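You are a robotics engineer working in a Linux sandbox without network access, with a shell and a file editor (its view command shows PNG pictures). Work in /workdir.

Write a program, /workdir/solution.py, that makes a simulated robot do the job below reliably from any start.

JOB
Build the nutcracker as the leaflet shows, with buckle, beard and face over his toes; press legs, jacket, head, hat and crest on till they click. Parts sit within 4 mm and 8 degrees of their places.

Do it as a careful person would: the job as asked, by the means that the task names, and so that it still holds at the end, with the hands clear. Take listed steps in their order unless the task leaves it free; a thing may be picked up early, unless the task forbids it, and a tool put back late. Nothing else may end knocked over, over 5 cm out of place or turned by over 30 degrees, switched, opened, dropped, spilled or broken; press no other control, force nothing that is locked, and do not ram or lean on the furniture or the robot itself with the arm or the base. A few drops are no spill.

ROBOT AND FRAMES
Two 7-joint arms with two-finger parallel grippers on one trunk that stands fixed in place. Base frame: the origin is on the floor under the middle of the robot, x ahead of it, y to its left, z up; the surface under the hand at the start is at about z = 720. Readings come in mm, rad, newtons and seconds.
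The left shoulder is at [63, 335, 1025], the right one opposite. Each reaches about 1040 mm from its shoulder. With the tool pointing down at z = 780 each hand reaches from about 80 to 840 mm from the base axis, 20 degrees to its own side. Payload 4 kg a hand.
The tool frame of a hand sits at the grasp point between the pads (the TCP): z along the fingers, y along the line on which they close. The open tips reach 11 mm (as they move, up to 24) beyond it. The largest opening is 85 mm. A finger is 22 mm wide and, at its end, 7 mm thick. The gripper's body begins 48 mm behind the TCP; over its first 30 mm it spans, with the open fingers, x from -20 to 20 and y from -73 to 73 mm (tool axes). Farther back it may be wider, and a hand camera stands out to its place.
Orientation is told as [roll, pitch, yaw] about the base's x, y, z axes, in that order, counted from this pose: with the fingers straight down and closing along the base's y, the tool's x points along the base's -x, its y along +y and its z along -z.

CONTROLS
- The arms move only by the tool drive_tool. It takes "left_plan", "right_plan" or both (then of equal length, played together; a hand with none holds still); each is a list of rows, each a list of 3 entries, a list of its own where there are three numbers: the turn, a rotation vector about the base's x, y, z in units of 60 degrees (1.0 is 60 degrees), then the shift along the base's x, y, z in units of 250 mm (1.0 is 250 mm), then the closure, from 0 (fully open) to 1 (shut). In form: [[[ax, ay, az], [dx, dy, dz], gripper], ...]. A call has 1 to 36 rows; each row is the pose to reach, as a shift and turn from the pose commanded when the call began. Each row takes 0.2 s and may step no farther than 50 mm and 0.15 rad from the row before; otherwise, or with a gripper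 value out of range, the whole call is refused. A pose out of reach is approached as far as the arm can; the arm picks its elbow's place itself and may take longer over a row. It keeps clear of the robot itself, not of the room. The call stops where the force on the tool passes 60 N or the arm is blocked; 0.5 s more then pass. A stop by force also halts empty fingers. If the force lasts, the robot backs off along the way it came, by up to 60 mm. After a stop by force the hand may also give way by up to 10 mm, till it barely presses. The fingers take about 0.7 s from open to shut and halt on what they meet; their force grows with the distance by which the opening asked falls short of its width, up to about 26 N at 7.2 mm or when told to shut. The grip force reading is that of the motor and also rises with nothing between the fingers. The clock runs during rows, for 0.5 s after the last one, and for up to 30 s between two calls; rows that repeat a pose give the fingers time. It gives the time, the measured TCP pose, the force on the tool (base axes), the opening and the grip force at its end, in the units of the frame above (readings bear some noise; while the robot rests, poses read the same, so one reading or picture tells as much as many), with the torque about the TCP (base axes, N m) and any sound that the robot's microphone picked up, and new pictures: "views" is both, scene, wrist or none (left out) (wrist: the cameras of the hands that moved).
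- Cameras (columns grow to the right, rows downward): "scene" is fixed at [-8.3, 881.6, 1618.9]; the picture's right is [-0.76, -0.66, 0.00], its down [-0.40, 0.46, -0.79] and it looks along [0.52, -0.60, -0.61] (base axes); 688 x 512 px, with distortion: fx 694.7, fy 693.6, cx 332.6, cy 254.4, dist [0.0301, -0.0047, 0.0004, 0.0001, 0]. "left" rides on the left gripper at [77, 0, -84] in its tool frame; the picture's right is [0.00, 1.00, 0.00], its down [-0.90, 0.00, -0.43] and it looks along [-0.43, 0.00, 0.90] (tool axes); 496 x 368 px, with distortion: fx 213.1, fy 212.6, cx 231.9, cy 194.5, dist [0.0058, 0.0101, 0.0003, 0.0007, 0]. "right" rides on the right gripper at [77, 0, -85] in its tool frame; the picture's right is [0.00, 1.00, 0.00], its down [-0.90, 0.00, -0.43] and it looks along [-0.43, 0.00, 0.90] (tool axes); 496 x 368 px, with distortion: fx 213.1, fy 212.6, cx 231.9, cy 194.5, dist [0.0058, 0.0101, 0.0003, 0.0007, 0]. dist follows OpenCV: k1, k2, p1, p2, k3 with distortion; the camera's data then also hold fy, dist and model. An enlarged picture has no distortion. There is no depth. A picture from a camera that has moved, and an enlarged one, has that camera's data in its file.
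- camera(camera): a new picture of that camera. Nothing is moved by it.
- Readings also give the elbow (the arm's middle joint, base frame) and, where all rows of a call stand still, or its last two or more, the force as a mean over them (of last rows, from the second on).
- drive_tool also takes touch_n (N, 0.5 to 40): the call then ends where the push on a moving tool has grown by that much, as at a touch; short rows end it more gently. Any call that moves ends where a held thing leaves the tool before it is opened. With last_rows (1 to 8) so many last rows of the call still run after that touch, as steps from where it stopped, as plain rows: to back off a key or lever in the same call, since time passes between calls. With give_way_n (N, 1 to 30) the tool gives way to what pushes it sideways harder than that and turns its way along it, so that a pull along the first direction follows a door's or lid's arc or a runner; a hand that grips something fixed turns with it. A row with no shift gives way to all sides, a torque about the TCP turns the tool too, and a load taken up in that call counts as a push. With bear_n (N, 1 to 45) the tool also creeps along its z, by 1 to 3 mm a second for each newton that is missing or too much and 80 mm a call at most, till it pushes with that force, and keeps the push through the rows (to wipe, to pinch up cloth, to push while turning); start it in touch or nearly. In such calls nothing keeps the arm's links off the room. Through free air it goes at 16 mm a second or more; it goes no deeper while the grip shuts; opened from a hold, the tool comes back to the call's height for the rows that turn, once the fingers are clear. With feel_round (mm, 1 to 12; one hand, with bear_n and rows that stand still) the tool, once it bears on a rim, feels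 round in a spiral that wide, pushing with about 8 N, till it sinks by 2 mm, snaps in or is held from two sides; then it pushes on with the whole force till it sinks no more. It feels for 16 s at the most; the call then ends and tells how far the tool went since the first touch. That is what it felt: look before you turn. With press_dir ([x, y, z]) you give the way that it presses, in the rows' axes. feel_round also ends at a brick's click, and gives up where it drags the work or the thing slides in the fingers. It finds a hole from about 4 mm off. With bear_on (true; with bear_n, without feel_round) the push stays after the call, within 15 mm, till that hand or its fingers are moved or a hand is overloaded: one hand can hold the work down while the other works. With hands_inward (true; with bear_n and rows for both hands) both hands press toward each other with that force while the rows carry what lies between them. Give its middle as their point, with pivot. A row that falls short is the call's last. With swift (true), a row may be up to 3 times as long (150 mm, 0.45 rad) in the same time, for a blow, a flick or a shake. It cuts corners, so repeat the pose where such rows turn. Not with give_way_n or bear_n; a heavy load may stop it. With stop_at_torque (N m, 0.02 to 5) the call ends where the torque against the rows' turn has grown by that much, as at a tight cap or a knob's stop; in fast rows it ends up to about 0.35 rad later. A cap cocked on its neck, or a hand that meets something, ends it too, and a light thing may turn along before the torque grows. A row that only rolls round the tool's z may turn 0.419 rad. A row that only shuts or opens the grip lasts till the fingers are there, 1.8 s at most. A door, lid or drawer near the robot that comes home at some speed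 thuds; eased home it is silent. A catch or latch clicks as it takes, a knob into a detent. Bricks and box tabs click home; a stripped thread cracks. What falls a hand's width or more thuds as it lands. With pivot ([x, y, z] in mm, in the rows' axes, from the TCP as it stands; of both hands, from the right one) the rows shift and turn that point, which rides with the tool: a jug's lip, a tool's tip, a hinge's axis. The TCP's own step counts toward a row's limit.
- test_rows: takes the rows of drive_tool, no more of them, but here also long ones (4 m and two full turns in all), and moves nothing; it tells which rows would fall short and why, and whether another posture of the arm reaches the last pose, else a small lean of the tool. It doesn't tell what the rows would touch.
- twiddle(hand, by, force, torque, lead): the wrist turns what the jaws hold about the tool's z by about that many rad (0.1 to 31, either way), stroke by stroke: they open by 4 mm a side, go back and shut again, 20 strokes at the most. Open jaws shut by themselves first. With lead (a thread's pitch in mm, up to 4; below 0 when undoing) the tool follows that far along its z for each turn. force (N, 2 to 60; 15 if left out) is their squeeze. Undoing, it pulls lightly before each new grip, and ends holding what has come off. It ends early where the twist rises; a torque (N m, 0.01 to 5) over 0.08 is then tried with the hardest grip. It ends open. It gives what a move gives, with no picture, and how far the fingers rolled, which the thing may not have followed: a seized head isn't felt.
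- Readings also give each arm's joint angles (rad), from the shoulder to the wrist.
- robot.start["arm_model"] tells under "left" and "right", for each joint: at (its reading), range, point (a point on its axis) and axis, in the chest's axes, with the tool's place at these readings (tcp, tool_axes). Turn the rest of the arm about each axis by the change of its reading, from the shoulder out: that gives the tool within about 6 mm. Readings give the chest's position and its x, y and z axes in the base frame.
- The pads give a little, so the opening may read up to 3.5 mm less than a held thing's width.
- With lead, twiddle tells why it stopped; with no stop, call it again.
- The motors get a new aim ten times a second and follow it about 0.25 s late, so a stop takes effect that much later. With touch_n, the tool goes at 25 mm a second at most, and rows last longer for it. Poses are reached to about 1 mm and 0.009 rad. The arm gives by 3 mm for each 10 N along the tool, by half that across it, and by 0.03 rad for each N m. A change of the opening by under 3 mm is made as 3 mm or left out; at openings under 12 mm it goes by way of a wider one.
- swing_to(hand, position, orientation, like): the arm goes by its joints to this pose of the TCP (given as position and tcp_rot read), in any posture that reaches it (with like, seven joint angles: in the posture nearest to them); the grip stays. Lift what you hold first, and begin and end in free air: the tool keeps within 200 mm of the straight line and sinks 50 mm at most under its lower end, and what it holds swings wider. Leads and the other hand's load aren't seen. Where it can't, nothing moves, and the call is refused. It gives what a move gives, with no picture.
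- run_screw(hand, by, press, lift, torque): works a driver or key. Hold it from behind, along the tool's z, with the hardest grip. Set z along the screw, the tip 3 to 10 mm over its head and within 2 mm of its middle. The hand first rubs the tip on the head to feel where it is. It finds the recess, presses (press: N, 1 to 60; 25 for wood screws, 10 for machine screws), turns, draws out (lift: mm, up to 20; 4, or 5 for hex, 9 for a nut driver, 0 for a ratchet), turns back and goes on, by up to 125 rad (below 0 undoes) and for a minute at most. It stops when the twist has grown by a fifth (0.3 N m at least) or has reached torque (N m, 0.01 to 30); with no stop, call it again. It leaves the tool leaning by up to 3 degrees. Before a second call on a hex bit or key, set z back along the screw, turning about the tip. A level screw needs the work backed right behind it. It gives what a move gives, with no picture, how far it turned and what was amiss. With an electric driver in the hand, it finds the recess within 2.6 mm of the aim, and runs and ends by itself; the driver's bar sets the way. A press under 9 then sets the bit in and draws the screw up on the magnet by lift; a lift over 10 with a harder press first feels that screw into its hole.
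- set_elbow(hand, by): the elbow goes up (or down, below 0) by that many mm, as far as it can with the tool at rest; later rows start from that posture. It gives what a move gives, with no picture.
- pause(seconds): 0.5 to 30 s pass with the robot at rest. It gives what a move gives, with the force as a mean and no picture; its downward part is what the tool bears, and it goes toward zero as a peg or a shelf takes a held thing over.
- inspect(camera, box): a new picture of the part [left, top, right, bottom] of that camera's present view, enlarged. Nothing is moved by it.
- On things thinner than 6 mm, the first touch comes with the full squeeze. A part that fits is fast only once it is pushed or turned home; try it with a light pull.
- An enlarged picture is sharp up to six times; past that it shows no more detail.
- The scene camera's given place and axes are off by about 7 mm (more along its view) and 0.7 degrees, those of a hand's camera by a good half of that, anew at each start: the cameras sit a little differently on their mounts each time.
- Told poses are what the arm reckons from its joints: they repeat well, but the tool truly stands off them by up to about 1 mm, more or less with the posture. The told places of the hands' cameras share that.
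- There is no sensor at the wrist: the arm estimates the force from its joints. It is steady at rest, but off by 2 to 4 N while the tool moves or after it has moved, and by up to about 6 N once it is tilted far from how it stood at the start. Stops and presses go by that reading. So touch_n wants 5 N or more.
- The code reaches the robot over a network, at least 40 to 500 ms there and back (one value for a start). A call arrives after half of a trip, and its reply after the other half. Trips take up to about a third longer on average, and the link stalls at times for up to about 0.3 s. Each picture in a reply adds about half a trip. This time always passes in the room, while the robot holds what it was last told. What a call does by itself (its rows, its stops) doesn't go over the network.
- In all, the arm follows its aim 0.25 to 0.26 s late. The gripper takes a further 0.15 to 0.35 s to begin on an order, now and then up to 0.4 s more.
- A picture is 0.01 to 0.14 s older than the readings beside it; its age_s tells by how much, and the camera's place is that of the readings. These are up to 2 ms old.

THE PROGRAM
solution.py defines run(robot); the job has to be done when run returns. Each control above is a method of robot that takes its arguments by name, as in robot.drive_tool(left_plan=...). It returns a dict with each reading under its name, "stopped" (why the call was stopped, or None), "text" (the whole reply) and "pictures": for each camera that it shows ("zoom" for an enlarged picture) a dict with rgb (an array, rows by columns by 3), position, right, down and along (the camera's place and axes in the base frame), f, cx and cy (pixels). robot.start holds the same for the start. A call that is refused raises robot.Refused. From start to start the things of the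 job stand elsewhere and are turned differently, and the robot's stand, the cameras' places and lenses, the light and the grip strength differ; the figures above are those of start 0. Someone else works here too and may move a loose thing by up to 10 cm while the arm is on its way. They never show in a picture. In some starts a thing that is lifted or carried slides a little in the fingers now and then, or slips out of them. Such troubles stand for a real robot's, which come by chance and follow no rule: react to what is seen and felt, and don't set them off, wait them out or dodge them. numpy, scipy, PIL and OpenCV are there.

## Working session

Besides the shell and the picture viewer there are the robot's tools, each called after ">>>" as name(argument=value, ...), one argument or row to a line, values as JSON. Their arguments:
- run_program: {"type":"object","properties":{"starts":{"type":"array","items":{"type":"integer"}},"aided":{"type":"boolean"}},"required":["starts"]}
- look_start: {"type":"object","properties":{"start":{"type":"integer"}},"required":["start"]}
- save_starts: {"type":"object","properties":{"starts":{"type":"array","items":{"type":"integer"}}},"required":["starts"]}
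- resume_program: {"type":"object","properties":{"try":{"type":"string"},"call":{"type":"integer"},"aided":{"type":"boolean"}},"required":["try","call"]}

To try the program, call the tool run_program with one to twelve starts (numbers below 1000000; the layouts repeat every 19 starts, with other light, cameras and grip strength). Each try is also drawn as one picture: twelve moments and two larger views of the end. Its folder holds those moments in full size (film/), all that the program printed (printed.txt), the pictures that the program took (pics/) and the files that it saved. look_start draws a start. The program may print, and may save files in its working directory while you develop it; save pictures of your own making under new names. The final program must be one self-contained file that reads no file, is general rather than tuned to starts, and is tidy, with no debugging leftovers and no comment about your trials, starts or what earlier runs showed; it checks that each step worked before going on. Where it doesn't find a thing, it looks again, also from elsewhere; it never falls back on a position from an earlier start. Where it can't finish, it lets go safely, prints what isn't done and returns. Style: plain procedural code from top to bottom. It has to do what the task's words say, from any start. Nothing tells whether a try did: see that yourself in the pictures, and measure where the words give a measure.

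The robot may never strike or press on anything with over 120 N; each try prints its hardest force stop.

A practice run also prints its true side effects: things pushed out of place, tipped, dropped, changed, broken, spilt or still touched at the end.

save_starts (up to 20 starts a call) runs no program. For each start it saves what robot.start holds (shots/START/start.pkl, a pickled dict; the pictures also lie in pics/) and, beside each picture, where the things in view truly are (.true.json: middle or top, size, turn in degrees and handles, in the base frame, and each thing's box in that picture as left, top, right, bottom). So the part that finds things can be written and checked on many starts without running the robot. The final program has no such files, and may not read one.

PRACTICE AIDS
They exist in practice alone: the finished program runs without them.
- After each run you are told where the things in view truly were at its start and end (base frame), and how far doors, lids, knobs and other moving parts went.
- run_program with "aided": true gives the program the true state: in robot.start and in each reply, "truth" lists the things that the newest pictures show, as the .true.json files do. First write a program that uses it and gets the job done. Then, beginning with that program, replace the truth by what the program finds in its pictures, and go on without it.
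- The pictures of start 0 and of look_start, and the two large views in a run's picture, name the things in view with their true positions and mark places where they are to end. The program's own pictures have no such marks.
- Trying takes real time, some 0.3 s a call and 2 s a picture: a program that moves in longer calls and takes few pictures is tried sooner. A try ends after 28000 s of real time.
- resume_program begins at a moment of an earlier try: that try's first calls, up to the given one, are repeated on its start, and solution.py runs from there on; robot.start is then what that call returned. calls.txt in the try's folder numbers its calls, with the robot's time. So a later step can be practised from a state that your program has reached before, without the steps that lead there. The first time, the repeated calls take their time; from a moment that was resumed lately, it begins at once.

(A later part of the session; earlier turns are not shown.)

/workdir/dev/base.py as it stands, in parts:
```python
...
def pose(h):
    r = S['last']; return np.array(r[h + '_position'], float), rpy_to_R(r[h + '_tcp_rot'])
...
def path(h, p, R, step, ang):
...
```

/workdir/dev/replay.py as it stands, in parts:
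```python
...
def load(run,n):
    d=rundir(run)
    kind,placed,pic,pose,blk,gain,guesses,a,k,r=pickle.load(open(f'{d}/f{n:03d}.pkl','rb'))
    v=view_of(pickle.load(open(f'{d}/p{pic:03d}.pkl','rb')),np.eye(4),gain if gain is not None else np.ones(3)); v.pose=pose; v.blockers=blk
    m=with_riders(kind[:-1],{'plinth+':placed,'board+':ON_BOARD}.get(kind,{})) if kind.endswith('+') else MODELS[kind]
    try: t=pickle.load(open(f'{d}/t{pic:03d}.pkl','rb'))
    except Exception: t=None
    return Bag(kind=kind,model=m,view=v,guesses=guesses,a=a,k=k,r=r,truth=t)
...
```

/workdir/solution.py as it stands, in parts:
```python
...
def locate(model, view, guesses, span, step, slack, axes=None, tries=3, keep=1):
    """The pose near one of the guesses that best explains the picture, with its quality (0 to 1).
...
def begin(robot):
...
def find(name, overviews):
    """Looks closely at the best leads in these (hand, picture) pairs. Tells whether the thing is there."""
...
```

View /tmp/s.png

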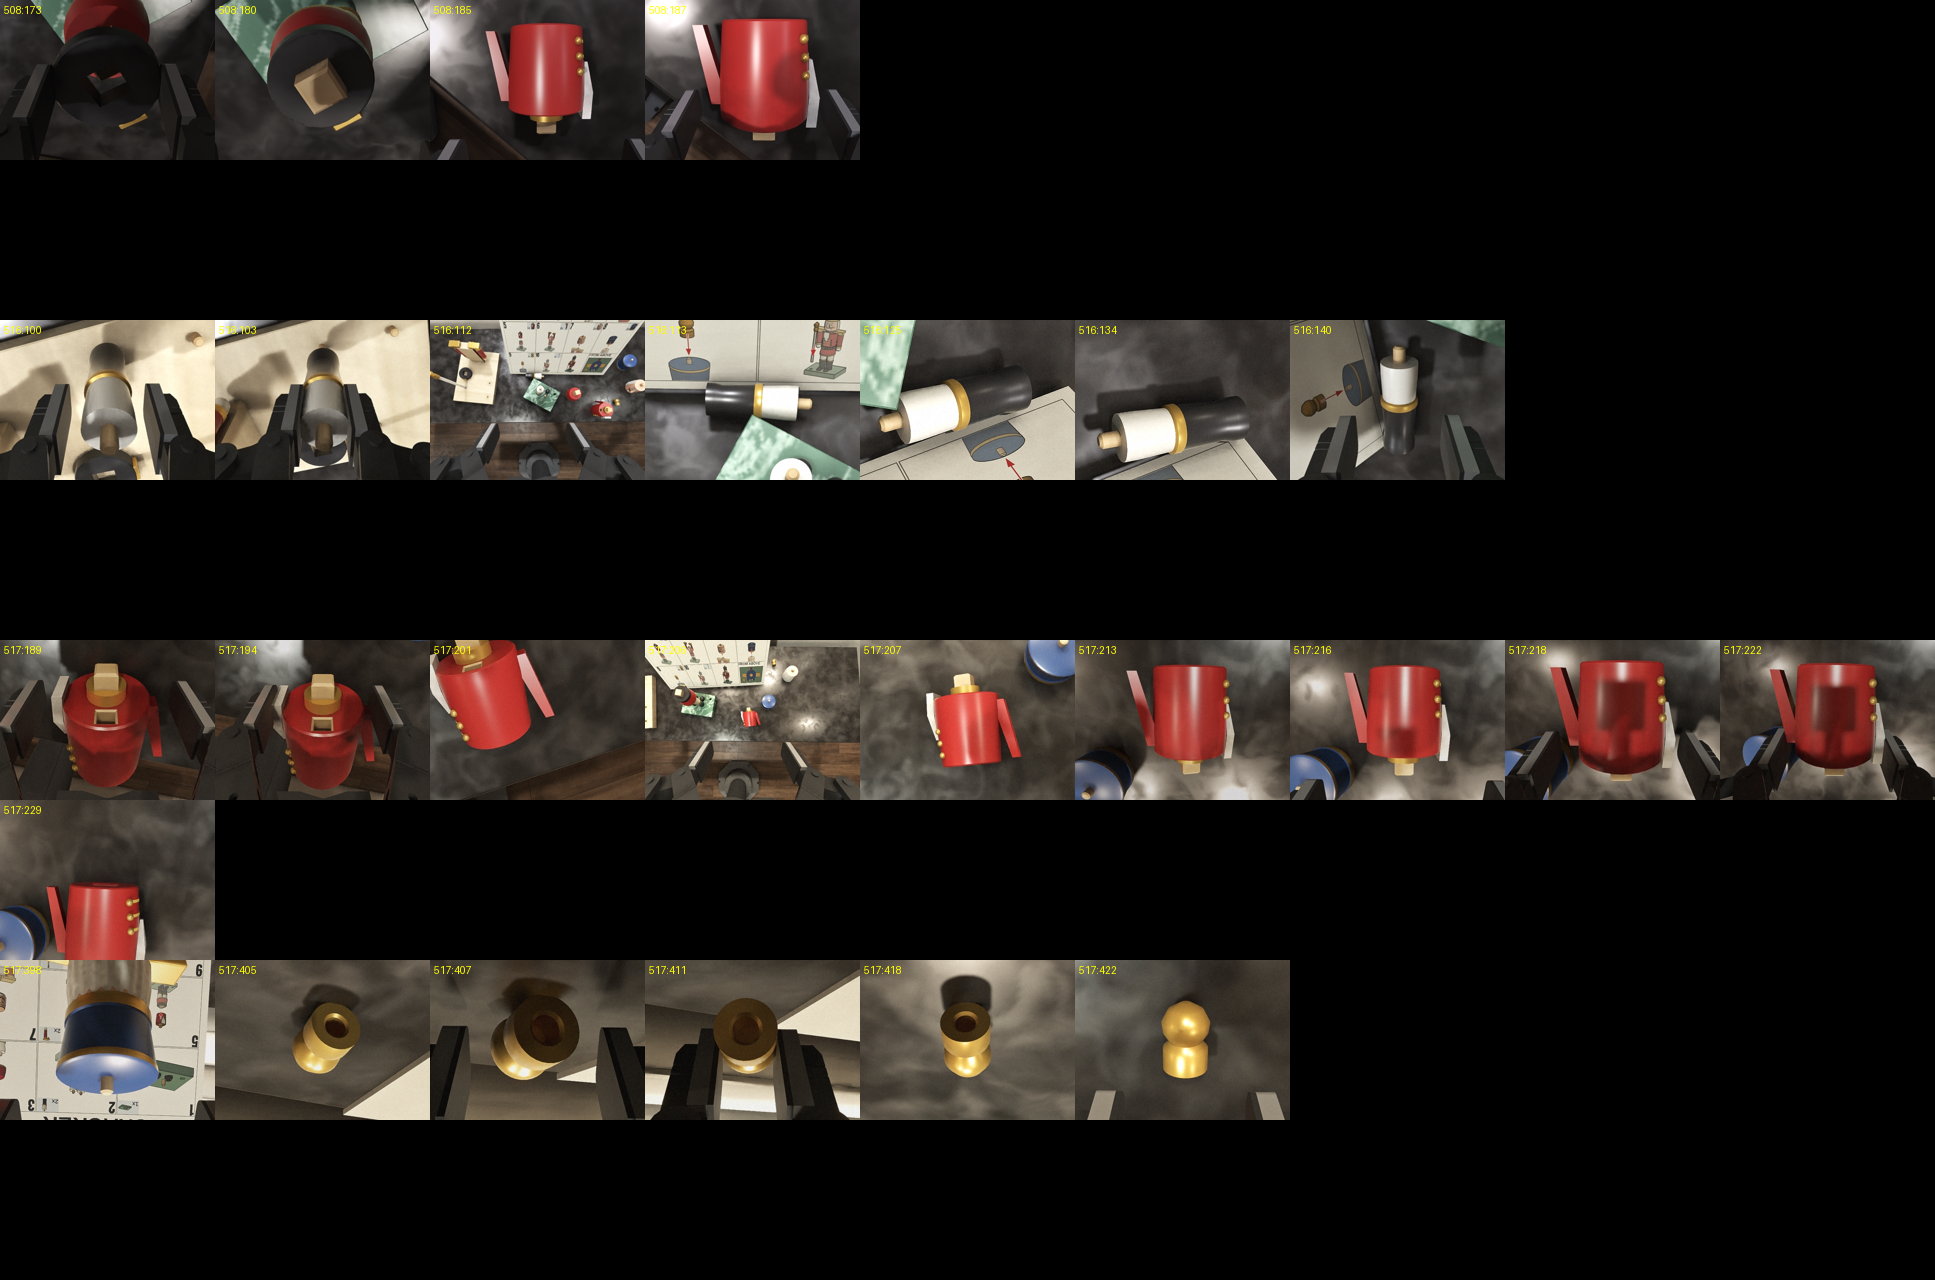

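```bash
cd /workdir; sed -n 186,206p runs/064_start508/calls.txt | tr '\n' ';'; echo; grep -v 'travel\|test:' runs/058_start456/log.txt | sed -n '/^\[223 /,/^\[237 /p' | cut -c1-200; diff <(sed -n '/^def look_at_load/,/^def look_at_tip/p;/^def holds_steady/,/^def lower/p;/^def put_on/,/^def put_finger/p;/^def simplest_fit/,/^def look_at_board/p' runs/058_start456/solution.py | head -120) <(sed -n '/^def look_at_load/,/^def look_at_tip/p;/^def holds_steady/,/^def lower/p;/^def put_on/,/^def put_finger/p;/^def simplest_fit/,/^def look_at_board/p' solution.py) | head -70; python3 -c "
from PIL import Image, ImageDraw
import glob,pickle
W=Image.new('RGB',(6*320,2*238))
r='508'
fs=sorted(glob.glob(f'runs/064_start{r}/pics/*_zoom.png'))
calls=[l.split() for l in open(f'runs/064_start{r}/calls.txt')]
ins=[int(c[0]) for c in calls if c[3]=='inspect']
sel=[(n,f) for n,f in zip(ins,fs) if 187<=n][:6]
for k,(n,f) in enumerate(sel):
    i=Image.open(f).convert('RGB'); i.thumbnail((320,320)); ImageDraw.Draw(i).text((4,4),f'{r}:{n}',fill=(255,255,0)); W.paste(i,(k*320,0))
import re
L=[l for l in open('runs/058_start456/log.txt') if 'locate' in l and 222<=int(l[1:].split()[0])<=237]
ps={}
for l in L: m=re.search(r'locate f(\d+) p(\d+)',l); ps[int(m[2])]=int(m[1])
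for k,(p,f) in enumerate(list(ps.items())[-7:][:3]+list(ps.items())[-3:]):
    i=Image.open(f'runs/058_start456/f{f:03d}.jpg'); i.thumbnail((320,320)); W.paste(i,(k*320,238))
W.save('/tmp/s.png')
"
```

```text
186 271.0 s drive_tool;187 271.1 s inspect;188 272.2 s drive_tool;189 274.0 s drive_tool;190 275.5 s drive_tool;191 277.1 s pause;192 278.3 s drive_tool;193 280.8 s drive_tool;194 283.0 s drive_tool;195 283.2 s test_rows;196 285.8 s drive_tool;197 285.8 s inspect;198 287.3 s test_rows;199 290.7 s drive_tool;200 290.8 s inspect;201 291.8 s inspect;202 293.8 s test_rows;203 296.0 s drive_tool;204 296.0 s inspect;205 302.1 s drive_tool;206 302.1 s inspect;
[223 t451 c84]    = locate f80 p68 plinth+ q0.84 e0.78 c0.93 n1 [642.8 132.7 719.9][ -0.1   0.  150.8] ERR [ 0.8 -0.4  0.4] yaw -0 tilt 0/0
[223 t451 c84]    = locate f81 p68 plinth+ q0.84 e0.78 c0.93 n5 [642.8 132.7 719.9][ -0.1   0.  150.8] ERR [ 0.8 -0.4  0.4] yaw -0 tilt 0/0
[223 t451 c84]   = measure_figure [613.7 148.6 908.5][ -0.    0.  150.8]
[225 t451 c84]    . drive l 7  [597.1 158.5 946.7] F [-1.9  1.6  1.1] gap 22.0 j [ 0.4  0.7  0.2  1.2 -0.1  1.3  0.3] 
[225 t457 c84]   > holds_steady left
[226 t457 c84]     = locate f82 p69 arm q0.81 e0.73 c0.94 n1 [610.2 150.8 928.3][  0.    0.1 150.6] ERR [ 1.2 -1.2 -0.7] yaw -0 tilt 0/2
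[226 t457 c85]     = locate f83 p69 arm q0.90 e0.84 c0.99 n170 [605.2 154.1 918.7][  0.4 -31.2 150.6] ERR [-19.7  10.8  -5.3] yaw -0 tilt 31/2
[226 t457 c85]    = look_at_load True hold [ -9.1  -0.1 -28. ][  0.6 -31.4  -0. ]
[226 t457 c85]   < holds_steady False
[226 t457 c85]  = plan arm 1 left w22.4 lean0 tilt 31 at [594.5 159.3 928. ] goal 0 end [614.1 148.6 908.8][  0.    0.  150.8]
[226 t457 c85]  > put_on left arm 1 False
[228 t457 c85]    . drive l 8  [560.9 178.1 966.1] F [0.2 0.4 2.4] gap 22.0 j [ 0.4  0.3  0.2  2.  -0.6  0.4  0.8] 
[228 t462 c85]   > holds_steady left
[229 t462 c85]     = locate f84 p70 arm q0.84 e0.76 c0.99 n1 [580.4 167.4 946.5][  0.   -0.1 149.7] ERR [-14.6   9.4 -15.5] yaw -1 tilt 0/30
[229 t462 c85]     = locate f85 p70 arm q0.83 e0.76 c0.96 n170 [582.1 166.4 948.6][ -0.2  31.5 150.7] ERR [ 3.1 -0.4 -8.3] yaw -0 tilt 31/30
[229 t462 c86]     = locate f86 p70 arm q0.77 e0.68 c0.93 n96 [579.1 167.4 947.2][  9.   30.  157.6] ERR [-2.  -2.3 -9.8] yaw 7 tilt 31/30
[229 t462 c86]    = look_at_load True hold [ -8.9  -0.1 -28.3][  1.  -31.4  -0.9]
[229 t462 c86]   < holds_steady True
[230 t462 c86]    = locate f87 p71 plinth+ q0.82 e0.81 c0.83 n1 [642.5 132.2 719.5][ -0.    0.  150.8] ERR [ 0.5 -0.8 -0. ] yaw -0 tilt 0/0
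[230 t462 c86]    = locate f88 p71 plinth+ q0.82 e0.81 c0.83 n5 [642.5 132.2 719.5][ -0.    0.  150.8] ERR [ 0.5 -0.8 -0. ] yaw -0 tilt 0/0
[230 t462 c87]   = measure_figure [613.8 148.2 908.4][ -0.    0.1 150.8]
[232 t462 c87]    . drive l 5  [591.2 160.9 949. ] F [-3.   1.1  4.2] gap 22.0 j [ 0.4  0.4  0.2  1.9 -0.6  0.4  0.8] 
[232 t467 c87]   > holds_steady left
[233 t467 c87]     = locate f89 p72 arm q0.86 e0.78 c0.99 n1 [610.7 150.5 929.8][ -0.2   0.4 150.1] ERR [-14.    8.5 -15.3] yaw -2 tilt 0/30
[233 t467 c87]     = locate f90 p72 arm q0.87 e0.80 c0.99 n170 [610.9 150.5 930.5][ -0.4   6.6 150.3] ERR [-10.5   6.7 -14.3] yaw -2 tilt 7/30
[233 t467 c87]     = locate f91 p72 arm q0.94 e0.91 c0.99 n96 [611.1 151.1 941.5][  0.4  30.6 151.4] ERR [1.7 0.3 1.4] yaw -1 tilt 31/30
[233 t467 c87]    = look_at_load True hold [-15.   -0.8 -18. ][ 1. -1.  0.]
[233 t467 c87]   < holds_steady False
[233 t467 c88]  = plan arm 1 left w22.4 lean0 tilt 1 at [600.  154.7 926.5] goal 0 end [613.9 148.2 908.8][  0.    0.  150.8]
[233 t467 c88]  > put_on left arm 1 False
[235 t467 c88]    . drive l 14  [595.9 156.7 962. ] F [-0.4 -0.4  0. ] gap 22.0 j [ 0.5  0.7  0.3  1.2 -0.2  1.3  0.3] 
[235 t474 c88]   > holds_steady left
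[236 t474 c88]     = locate f92 p73 arm q0.94 e0.91 c0.98 n1 [610.1 150.  944. ][  0.1   0.1 151.4] ERR [ 2.1 -0.1 -0.1] yaw 0 tilt 0/1
[236 t474 c88]    = look_at_load True hold [-15.4  -0.6 -18.3][ 1.3 -0.8  0.4]
[236 t474 c88]   < holds_steady True
[237 t474 c88]    = locate f93 p74 plinth+ q0.41 e0.41 c0.41 n1 [642.8 132.5 720.7][ -0.2  -0.  150.9] ERR [ 0.7 -0.5  1.2] yaw -0 tilt 0/0
2c2
<     """Of several searches, each given as (guesses, span, slack), the first that explains the picture about as well as any."""
---
>     """Of several searches, each given as (guesses, span, slack), the first that fits about as well as any."""
37c37,38
<                         (slid, (0, 0, 0), (1, 0.7, 1.2, 2 if lean else 1, 2.5, 1)), (shifted, (12, 3, 12), (4, 2, 4, 5, 6, 5)))
---
>                         (slid, (0, 0, 0), (1, 0.7, 1.2, 2 if lean else 1, 2.5, 1)),
>                         (shifted, (12, 3, 12), (4, 2, 4, 5, 6, 5)))
70,71c71
<         JOB.shunned.append((hand, seat))
<         return search_for('plinth')
---
>         return None
```

View /tmp/s.png

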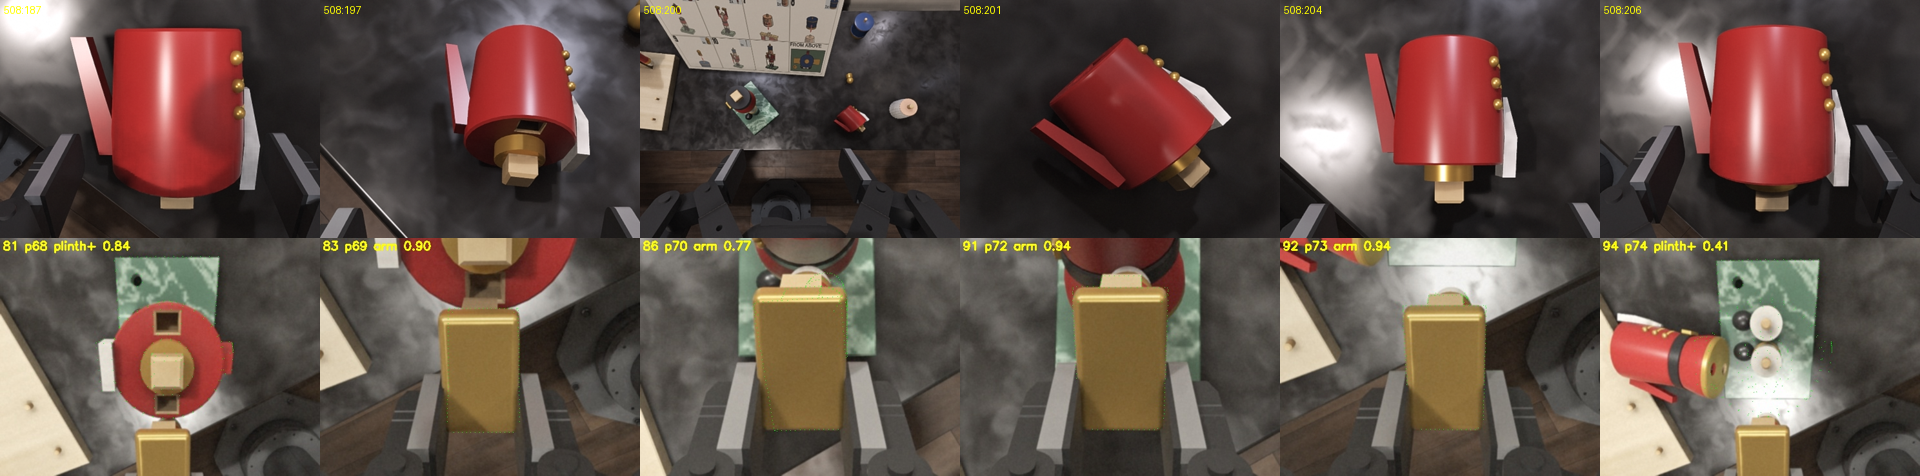

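```bash
cd /workdir; cat > /tmp/q3.py <<'E'
import sys,re; sys.path.insert(0,'/workdir/dev')
from replay import *
for n in (82,83):
    F=load('058_456',n); f=locate(F.model,F.view,F.guesses,*F.a,**F.k); print(n,'old',round(F.r.quality,2),'now',round(f.quality,2),f.pose[:3,3],np.degrees(np.arccos(f.pose[2,2])).round(1))
E
python3 /tmp/q3.py; diff <(grep -A7 "^    'arm':" runs/058_start456/solution.py) <(grep -A7 "^    'arm':" solution.py); cat dev/t_arm.py | head -30
```

```text
82 old 0.81 now 0.81 [610.2 150.8 928.3] 0.1
83 old 0.9 now 0.9 [605.2 154.1 918.7] 31.2
10c10,11
<     'arm': (sum((grip_lines((9.5, 0, -1), 23, (0, 180), abs(lean) / 5, lean=lean) for lean in (0, -8, 8, -12, 12, -16, 16, -20, 20)), [])
---
>     'arm': (sum((grip_lines((9.5, 0, -1), 23, (0, 180), abs(lean) / 5, lean=lean)
>                  for lean in (0, -8, 8, -12, 12, -16, 16, -20, 20)), [])
17d17
<               + grip_lines((0, 0, 161), 19, dislike=1.5)),
import sys,re; sys.path.insert(0,'/workdir/dev')
from replay import *
np.set_printoptions(precision=2)
shots=[]
for log in sorted(glob.glob('/workdir/runs/0[34]*/log.txt')):
    run=log.split('/')[-2]; run=run[:3]+'_'+run[9:]; seen=set(); n=0
    for l in open(log):
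        m=re.search(r'locate f(\d+) p(\d+) arm q(\d.\d\d).*tilt (\d+)/(\d+)',l)
        if not m or float(m.group(3))<0.7 or m.group(2) in seen or abs(int(m.group(4))-int(m.group(5)))>6: continue
        if int(m.group(5))<30: continue
        seen.add(m.group(2)); f=load(run,int(m.group(1)))
        if pixel_size(f.view,f.r.pose[:3,3])<0.45: shots.append((run,int(m.group(1)),f.view,f.r.pose))
shots=shots[::1+len(shots)//24]; print(len(shots),[s[:2] for s in shots])
def make(x):
    top,cz0,cz1,cr,sr,nr,z1,r1,z2,r2,r3,dx,sr0=x
    P=SHAPES['arm'][:2]+[turned('gold',(10.6,top),(10.6,0),at=(7.7,0),sides=20),turned('red',(sr,cz0),(sr0,top),at=(7.7,0),sides=20),turned('gold',(cr,cz1),(cr,cz0),at=(7.7,0),sides=20),
       turned('white',(r3,-76),(r2,z2),(r1,z1),(nr,cz1),at=(7.7,0),sides=16)]
    P=[(c,r.copy()) for c,r in P]
    for c,r in P[2:]: r[...,0]+=dx*(-r[...,2]/76)
    return build(P,2)
x=np.array([-7.4,-56,-62,9.2,8.4,7,-67,8.5,-72,7,4,0,10.4])
def score(x,refit=False):
    m=make(x); out=0
    for i,(run,n,v,p) in enumerate(shots):
        if refit: p=refine(m,p,v,np.eye(3),np.array([9,9,9,9,9,9.]),2.5); shots[i]=(run,n,v,p)
        e=evidence(m,p,v); out+=np.array([e[0]/e[1],e[2]/e[3]])
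    return out/len(shots)
print('old',np.mean([(lambda e:(e[0]/e[1],e[2]/e[3]))(evidence(MODELS['arm'],p,v)) for _,_,v,p in shots],0))
for it,step in enumerate((1.5,1,1,0.5,0.5,0.3)):
    best=score(x,True)@[1,0.5]
```

```bash
cd /workdir; python3 - <<'E'
import ast,difflib
def fs(p):
    out={}
    for n in ast.parse(open(p).read()).body:
        if isinstance(n,ast.FunctionDef) and n.name not in out:
            if ast.get_docstring(n): n.body=n.body[1:] or n.body
            out[n.name]=ast.unparse(n)
    return out
a,b=fs('runs/058_start456/solution.py'),fs('solution.py')
print('changed:',[k for k in b if a.get(k)!=b[k]])
for k in ('simplest_fit','look_at_load','holds_steady','locate','evidence','ranking','visible','lift'):
    if a[k]!=b[k]: print('\n'.join(difflib.unified_diff(a[k].split('\n'),b[k].split('\n'),lineterm='',n=0)))
E
cat > /tmp/q4.py <<'E'
import re,glob,collections
# accepted in-hand fits that were not the steady one, with their true error
rows=[]; total=collections.Counter()
for log in sorted(glob.glob('/workdir/runs/0[4-6]*/log.txt')):
    L=open(log).read().split('\n')
    for i,l in enumerate(L):
        if '= look_at_load True' not in l: continue
        fits=[]; j=i-1
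        while '= locate' in L[j]:
            m=re.search(r'locate f(\d+) p\d+ (\w+) q([\d.]+) e([\d.]+) .* ERR \[([^\]]*)\] yaw (\S+) tilt (\d+)/(\d+)',L[j])
            fits.insert(0,m); j-=1
        if not fits or None in fits: continue
        total[fits[0][2]]+=1
        b=fits[0]
        for f in fits[1:]:
            if float(f[3])>float(b[3])+0.06: b=f
        err=lambda f:sum(float(x)**2 for x in f[5].split())**.5
        if b is not fits[0] or err(b)>6:
            rows.append((b[2],log[14:26],b[1],' | '.join(f"q{f[3]} e{f[4]} err{err(f):.0f} t{f[7]}/{f[8]}"+'*'*(f is b) for f in fits),err(b),err(fits[0])))
print(total,len(rows))
print('wrong picks:')
for r in rows:
    if r[4]>5: print(*r[:4])
print('right picks, arm:')
for r in rows:
    if r[4]<=5 and r[0]=='arm': print(*r[:4])
E
python3 /tmp/q4.py
```

```text
changed: ['painted', 'build', 'colours_in', 'view_of', 'coarse_maps', 'overreach', 'in_reach', 'reachable', 'ways_out', 'routes', 'mistaken', 'faced', 'rest_slack', 'find', 'search_for', 'balance', 'blindness', 'halts', 'plan', 'good_places', 'put_aside', 'measure_figure', 'put_on', 'nudge_clear', 'fit_part', 'out_of_place', 'look_over', 'run']
Counter({'arm': 611, 'leg': 606, 'jacket': 436, 'skirt': 373, 'head': 321, 'belt': 299, 'crest': 293, 'hat': 248}) 117
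wrong picks:
arm 040_start304 44 q0.78 e0.74 err13 t75/69* | q0.79 e0.75 err13 t75/69 | q0.78 e0.74 err12 t74/69
arm 044_start309 140 q0.88 e0.82 err7 t1/3*
arm 044_start311 95 q0.78 e0.75 err1 t4/7 | q0.87 e0.82 err6 t5/7*
arm 044_start312 92 q0.76 e0.70 err5 t179/179 | q0.81 e0.81 err6 t177/179 | q0.94 e0.97 err6 t180/179*
arm 044_start312 110 q0.81 e0.85 err6 t1/3* | q0.80 e0.85 err7 t1/3 | q0.80 e0.84 err1 t1/3
arm 048_start404 83 q0.79 e0.73 err10 t1/3 | q0.85 e0.83 err16 t7/3 | q0.86 e0.86 err19 t13/3*
arm 052_start419 74 q0.85 e0.79 err7 t2/3* | q0.85 e0.79 err6 t2/3 | q0.74 e0.67 err27 t15/3
arm 054_start431 111 q0.75 e0.65 err1 t0/0 | q0.86 e0.80 err26 t33/0* | q0.84 e0.75 err6 t1/0
arm 058_start456 83 q0.81 e0.73 err2 t0/2 | q0.90 e0.84 err23 t31/2*
arm 058_start456 84 q0.84 e0.76 err23 t0/30* | q0.83 e0.76 err9 t31/30 | q0.77 e0.68 err10 t31/30
arm 058_start461 69 q0.79 e0.74 err8 t3/3* | q0.85 e0.83 err18 t10/3 | q0.80 e0.76 err18 t14/3
arm 058_start461 74 q0.70 e0.61 err3 t1/4 | q0.77 e0.68 err6 t1/4 | q0.84 e0.76 err15 t11/4*
arm 058_start461 75 q0.85 e0.79 err15 t1/7* | q0.84 e0.77 err15 t1/7 | q0.86 e0.80 err14 t0/7
arm 058_start461 80 q0.88 e0.82 err14 t1/8*
head 061_start428 100 q0.49 e0.39 err30 t0/0 | q0.79 e0.70 err5 t4/0* | q0.61 e0.49 err10 t33/0
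leg 061_start453 51 q0.62 e0.60 err3 t1/5 | q0.67 e0.66 err4 t4/5 | q0.81 e0.85 err6 t6/5*
right picks, arm:
arm 040_start304 58 q0.73 e0.65 err2 t0/1 | q0.82 e0.78 err3 t2/1* | q0.84 e0.79 err3 t2/1
arm 044_start310 144 q0.85 e0.82 err3 t1/1 | q0.91 e0.92 err4 t1/1*
arm 048_start400 94 q0.82 e0.80 err2 t1/1 | q0.84 e0.82 err3 t1/1 | q0.95 e0.96 err3 t1/1*
arm 048_start401 87 q0.76 e0.71 err2 t3/3 | q0.77 e0.72 err3 t3/3 | q0.93 e0.94 err3 t2/3*
arm 048_start401 95 q0.49 e0.42 err12 t1/6 | q0.71 e0.65 err3 t4/6 | q0.92 e0.94 err3 t6/6*
arm 048_start401 99 q0.61 e0.54 err7 t1/6 | q0.89 e0.94 err2 t6/6*
arm 048_start401 107 q0.34 e0.30 err15 t1/1 | q0.70 e0.64 err6 t10/1 | q0.90 e0.93 err2 t3/1*
arm 048_start401 134 q0.58 e0.57 err8 t0/1 | q0.89 e0.88 err2 t1/1*
arm 048_start401 140 q0.62 e0.54 err5 t0/3 | q0.91 e0.90 err2 t1/3*
arm 048_start404 86 q0.78 e0.69 err13 t1/9 | q0.84 e0.81 err5 t13/9 | q0.95 e0.96 err1 t10/9*
arm 051_start401 8 q0.75 e0.71 err1 t0/6 | q0.86 e0.87 err1 t5/6*
arm 052_start412 89 q0.83 e0.79 err1 t1/1 | q0.94 e0.94 err2 t2/1*
arm 052_start417 76 q0.85 e0.78 err2 t8/10 | q0.91 e0.87 err3 t12/10*
arm 052_start419 78 q0.72 e0.69 err8 t1/5 | q0.82 e0.79 err3 t8/5* | q0.83 e0.83 err6 t10/5
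arm 052_start419 96 q0.85 e0.77 err2 t1/1 | q0.91 e0.87 err2 t3/1* | q0.92 e0.89 err1 t1/1
arm 052_start421 86 q0.79 e0.72 err0 t0/1 | q0.80 e0.74 err1 t1/1 | q0.94 e0.94 err2 t0/1*
arm 052_start423 72 q0.85 e0.80 err2 t1/2 | q0.85 e0.80 err2 t1/2 | q0.94 e0.93 err2 t0/2*
arm 052_start423 79 q0.83 e0.77 err2 t1/3 | q0.95 e0.95 err1 t3/3*
arm 054_start424 87 q0.82 e0.79 err1 t0/0 | q0.92 e0.91 err2 t1/0*
arm 054_start425 80 q0.76 e0.71 err3 t0/4 | q0.93 e0.94 err1 t4/4*
arm 054_start427 138 q0.77 e0.76 err2 t0/1 | q0.83 e0.85 err2 t0/1 | q0.87 e0.90 err4 t0/1*
arm 054_start431 115 q0.78 e0.66 err26 t1/33 | q0.79 e0.68 err27 t1/33 | q0.85 e0.80 err3 t30/33*
arm 054_start433 91 q0.75 e0.70 err4 t15/14 | q0.79 e0.78 err5 t17/14 | q0.88 e0.87 err1 t13/14*
arm 054_start439 86 q0.86 e0.79 err2 t1/2 | q0.93 e0.89 err2 t4/2*
arm 055_start428 5 q0.81 e0.73 err2 t0/6 | q0.90 e0.87 err2 t5/6*
arm 056_start440 86 q0.80 e0.74 err6 t3/7 | q0.92 e0.88 err2 t8/7*
arm 056_start441 76 q0.79 e0.73 err1 t1/1 | q0.94 e0.93 err3 t0/1*
arm 056_start443 111 q0.72 e0.71 err4 t1/4 | q0.90 e0.91 err2 t4/4*
arm 056_start448 94 q0.83 e0.74 err5 t1/2 | q0.92 e0.89 err2 t3/2*
arm 056_start448 96 q0.85 e0.85 err2 t0/1 | q0.94 e0.93 err2 t2/1*
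arm 056_start449 75 q0.80 e0.74 err4 t1/0 | q0.94 e0.93 err2 t1/0*
arm 056_start450 86 q0.84 e0.83 err1 t1/1 | q0.90 e0.92 err2 t1/1* | q0.91 e0.94 err2 t1/1
arm 058_start455 78 q0.84 e0.77 err2 t11/11 | q0.91 e0.87 err1 t12/11*
arm 058_start455 87 q0.77 e0.73 err4 t10/11 | q0.86 e0.86 err1 t10/11* | q0.90 e0.92 err2 t11/11
arm 058_start456 91 q0.86 e0.78 err22 t0/30 | q0.87 e0.80 err19 t7/30 | q0.94 e0.91 err2 t31/30*
arm 058_start457 79 q0.83 e0.79 err1 t1/0 | q0.84 e0.82 err1 t2/0 | q0.93 e0.93 err2 t1/0*
arm 058_start459 88 q0.83 e0.78 err6 t6/5 | q0.88 e0.83 err2 t6/5 | q0.92 e0.88 err2 t6/5*
arm 058_start463 82 q0.84 e0.82 err2 t1/1 | q0.93 e0.95 err3 t2/1*
arm 059_start464 106 q0.84 e0.81 err2 t1/3 | q0.91 e0.94 err1 t2/3*
arm 059_start466 93 q0.84 e0.79 err2 t1/3 | q0.92 e0.92 err2 t2/3*
arm 059_start467 84 q0.74 e0.66 err4 t1/1 | q0.90 e0.85 err4 t0/1*
arm 059_start467 86 q0.85 e0.80 err4 t1/0 | q0.96 e0.97 err2 t1/0*
arm 059_start468 88 q0.79 e0.72 err1 t1/3 | q0.89 e0.87 err2 t2/3*
arm 059_start480 74 q0.67 e0.59 err4 t0/1 | q0.96 e0.95 err2 t1/1*
arm 059_start480 83 q0.83 e0.80 err1 t1/1 | q0.85 e0.82 err1 t1/1 | q0.94 e0.94 err1 t1/1*
arm 061_start417 72 q0.77 e0.69 err2 t10/11 | q0.89 e0.85 err3 t12/11*
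arm 061_start427 108 q0.82 e0.82 err1 t1/1 | q0.87 e0.88 err3 t1/1 | q0.88 e0.90 err3 t1/1*
arm 061_start453 134 q0.82 e0.90 err1 t0/1 | q0.83 e0.90 err2 t0/1 | q0.88 e0.94 err2 t1/1*
```

```bash
cd /workdir; sed -n '/^def blindness/,/^def [a-z_]*(/p' solution.py | head -24; grep -n "blindness" solution.py; grep -c "def blindness" runs/058_start456/solution.py runs/059_start480/solution.py runs/061_start431/solution.py; cat > /tmp/q5.py <<'E'
import re,glob,pickle,sys
sys.path.insert(0,'/workdir/dev')
from replay import *
begin(Bag(start=pickle.load(open('/workdir/shots/0/start.pkl','rb'))))
for log in sorted(glob.glob('/workdir/runs/059*/log.txt')+glob.glob('/workdir/runs/06*/log.txt')):
    t=open(log).read(); seg=t[t.find('> fit_part arm 1'):t.find('> fit_part head')]
    hs=re.findall(r'= look_at_load True hold \[([^\]]*)\](zyz)?\[([^\]]*)\]',seg)
    print(log[14:26],sorted({(z,)+tuple(int(10*round(float(x)/10)) for x in r.split()) for p,z,r in hs}))
E
python3 /tmp/q5.py; sed -n '/^def plan/,$p' src/e_plan.py
```

```text
def blindness(kind, eye):
    """How badly a camera at this point of the part's frame can tell the part's pose."""
    model = MODELS[kind]
    points, normals = [values[::1 + len(values) // 200] for values in (model.skin, model.normal)]
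    points = points[np.sum(unit(eye - points) * normals, 1) > 0.3]
    heights = points[~hidden(model.solids, points, eye), 2]
    if kind == 'arm':
        return 2 * ramp(np.mean(heights < -13), 0.17, 0.1)       # the epaulette tends to hide the sleeve
    return 2 * ramp(np.ptp(heights) / np.ptp(model.skin[:, 2]), 0.6, 0.3) + 0.5 * faceless(kind, eye)


def grips_of(kind):
1464:def blindness(kind, eye):
1486:                    blind = blindness(kind, apply(pose, HANDS['left'].mount[:3, 3]))
runs/058_start456/solution.py:1
runs/059_start480/solution.py:1
runs/061_start431/solution.py:1
059_start464 [('', 0, 10, 0)]
059_start465 [('', 0, -10, 180), ('', 0, 20, 0), ('', 0, 30, 0)]
059_start466 [('', 0, 0, 180), ('', 0, 30, 0)]
059_start467 [('', 0, 0, 180), ('', 0, 10, 0)]
059_start468 [('', 0, -10, -180), ('', 0, 20, 0)]
059_start469 [('', 0, 0, -180), ('', 0, 0, 180), ('', 0, 20, 0), ('', 0, 30, 0)]
059_start470 [('', 0, -10, -180), ('', 0, 20, 0), ('', 0, 30, 0)]
059_start471 [('', 0, 0, -180)]
059_start472 [('', 0, 0, -180), ('', 0, 0, 180), ('', 0, 10, 0)]
059_start473 [('', 0, 0, -180), ('', 0, 10, 0)]
059_start475 [('', 0, 0, 180), ('', 0, 10, 0)]
059_start480 [('', 0, 0, 180), ('', 0, 10, -180), ('', 0, 10, 0)]
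061_start415 [('', 0, 0, 180), ('', 0, 10, 0)]
061_start416 [('', 0, 0, -180), ('', 0, 10, 0)]
061_start417 [('', 0, 0, 180), ('', 0, 10, 0)]
061_start427 [('', 0, -10, -180), ('', 0, -10, 180), ('', 0, 20, 0), ('', 0, 30, 0)]
061_start428 [('', 0, 0, 180), ('', 0, 20, 0)]
061_start431 [('', 0, 0, 180), ('', 0, 20, 0), ('', 0, 30, 0), ('zyz', -180, 130, 90), ('zyz', 0, 80, 180), ('zyz', 180, 80, 150), ('zyz', 180, 90, 90), ('zyz', 180, 130, -180)]
061_start434 [('', 0, 0, -180), ('', 0, 0, 180), ('', 0, 10, 0)]
061_start439 [('', 0, -10, -180), ('', 0, -10, 180), ('', 0, 20, 0), ('', 0, 30, 0)]
061_start443 [('', 0, -10, -180), ('', 0, 20, 0), ('', 0, 30, 0)]
061_start448 [('', 0, 0, -180), ('', 0, 0, 180), ('', 0, 10, -180)]
061_start449 [('', 0, -10, -180), ('', 0, -10, 180), ('', 0, 20, 0), ('', 0, 30, 0)]
061_start453 [('', 0, 0, -180), ('', 0, 0, 180), ('', 0, 10, 0)]
063_start465 [('', 0, -10, 180), ('', 0, 20, 0), ('', 0, 30, 0)]
063_start498 [('', 0, 0, -180), ('', 0, 10, 0)]
063_start504 [('', 0, 0, 180), ('', 0, 20, 0)]
def plan(name, goals, holder=None):
    """The first move of the easiest chain of at most four that takes the part to one of the goals.

    A move takes the part with one hand and leaves it at a goal or on a free spot of the table. With a holder, the
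    first move goes on with the grip that this hand has.
    """
    grips, cloud, hands = grips_of(kind_of(name)), obstacles(name), list(HANDS.values())
    count = len(grips.pose)
    poses, widths = np.vstack([grips.pose] * 2), np.tile(grips.width, 2)
    dislikes, owners = np.tile(grips.dislike, 2) + 4, np.repeat([0, 1], count)
    starts = turned_copies(name, JOB.poses[name])
    if holder:
        poses, widths = np.vstack([poses, inverse(holder.hold)[None]]), np.r_[widths, holder.width]
        dislikes, owners, starts = np.r_[dislikes, np.inf], np.r_[owners, hands.index(holder)], []
    stations, cost, checked = [], np.zeros((0, len(poses))), np.zeros((0, len(poses)), bool)
    boxes = np.array([hand_boxes(gap) for gap in np.r_[widths, opening_for(widths)]])
    lowest = -2 if holder else 0 if JOB.cramped else 1.3
    for with_halts in (False, True):
        added = halts(name, cloud, JOB.poses[name]) if with_halts else goals + starts
        rows = np.zeros((len(added), len(poses)))
        for row, station in zip(rows, added):
            tools = station @ poses
            row[(above_table(np.vstack([tools] * 2), boxes).reshape(2, -1) < lowest).any(0)] = np.inf
            for i, hand in enumerate(hands):
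                wanted = (owners == i) & (row == 0)
                row[wanted] = effort(hand, tools[wanted]) + with_halts * (0.1 + near_edge(station))
                if not with_halts and len(starts) and any(station is start for start in starts):
                    row[wanted] += 0.25 * ramp(np.sum(tools[wanted, :3, :3] * tool(hand)[:3, :3], (1, 2)), 3, 2.8)
        stations += added
        cost, checked = np.vstack([cost, rows]), np.vstack([checked, np.isinf(rows)])
        while chain := cheapest_chain(cost, dislikes, len(goals), len(starts), 4 if with_halts else 1):
            unchecked = [(station, grip, rivals) for station, grip, rivals in chain if not checked[station, grip]]
            if not unchecked:
                grip, end = chain[0][1], chain[0 if holder else 1][0]
                return Bag(hand=hands[owners[grip]], width=widths[grip], lean=grips.lean[grip % count],
                           start=stations[chain[0][0]], grip=poses[grip], end=stations[end],
                           goal=end if end < len(goals) else None)
            for station, grip, rivals in unchecked:
                order = np.argsort(np.where(checked[station], np.inf, cost[station] + rivals))
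                rise = hover(name) if station < len(goals) else 25
                for other in {grip, *order[:25 if with_halts else 8]}:
                    if not checked[station, other]:
                        cost[station, other] += tightness(hands[owners[other]], stations[station] @ poses[other],
                                                          widths[other], cloud, rise)
                        checked[station, other] = True
    return None


def cheapest_chain(cost, dislikes, goals, starts, moves):
    """The (station, grip, cost of each grip otherwise) at each taking and leaving along the cheapest chain.

    Rows of cost are stations: goals, starts, then halts. Columns are grips; with no starts the last is in hand.
    """
    to_go = np.r_[np.zeros(goals), np.full(len(cost) - goals, np.inf)]
    stages = []
    for _ in range(moves):
        leaving = cost + to_go[:, None]
        carrying = leaving.min(0)
        taking = cost + (carrying + dislikes)
        stages.append((leaving.argmin(0), taking.argmin(1), carrying + dislikes))
        best = taking.min(1)
        to_go = np.r_[np.zeros(goals), np.full(starts, np.inf), best[goals + starts:]]
    if np.isinf(best[goals:goals + starts].min() if starts else carrying[-1]):
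        return []
    chain, station = [], goals + best[goals:goals + starts].argmin() if starts else None
    for leave, take, onward in stages[::-1]:
        grip, so_far = len(dislikes) - 1, np.full(len(dislikes), np.inf)
        if station is not None:
            grip, so_far = take[station], cost[station] + dislikes
            chain.append((station, grip, onward))
        station = leave[grip]
        chain.append((station, grip, so_far))
        if station < goals:
            return chain
```

```bash
cd /workdir && cmp solution.py dev/final_v3.py && echo identical && python3 -m py_compile solution.py && echo compiles && wc -l solution.py && grep -nE "open\(|pickle|np\.load|imread|truth|hook" solution.py
```

```text
identical
compiles
2125 solution.py
```

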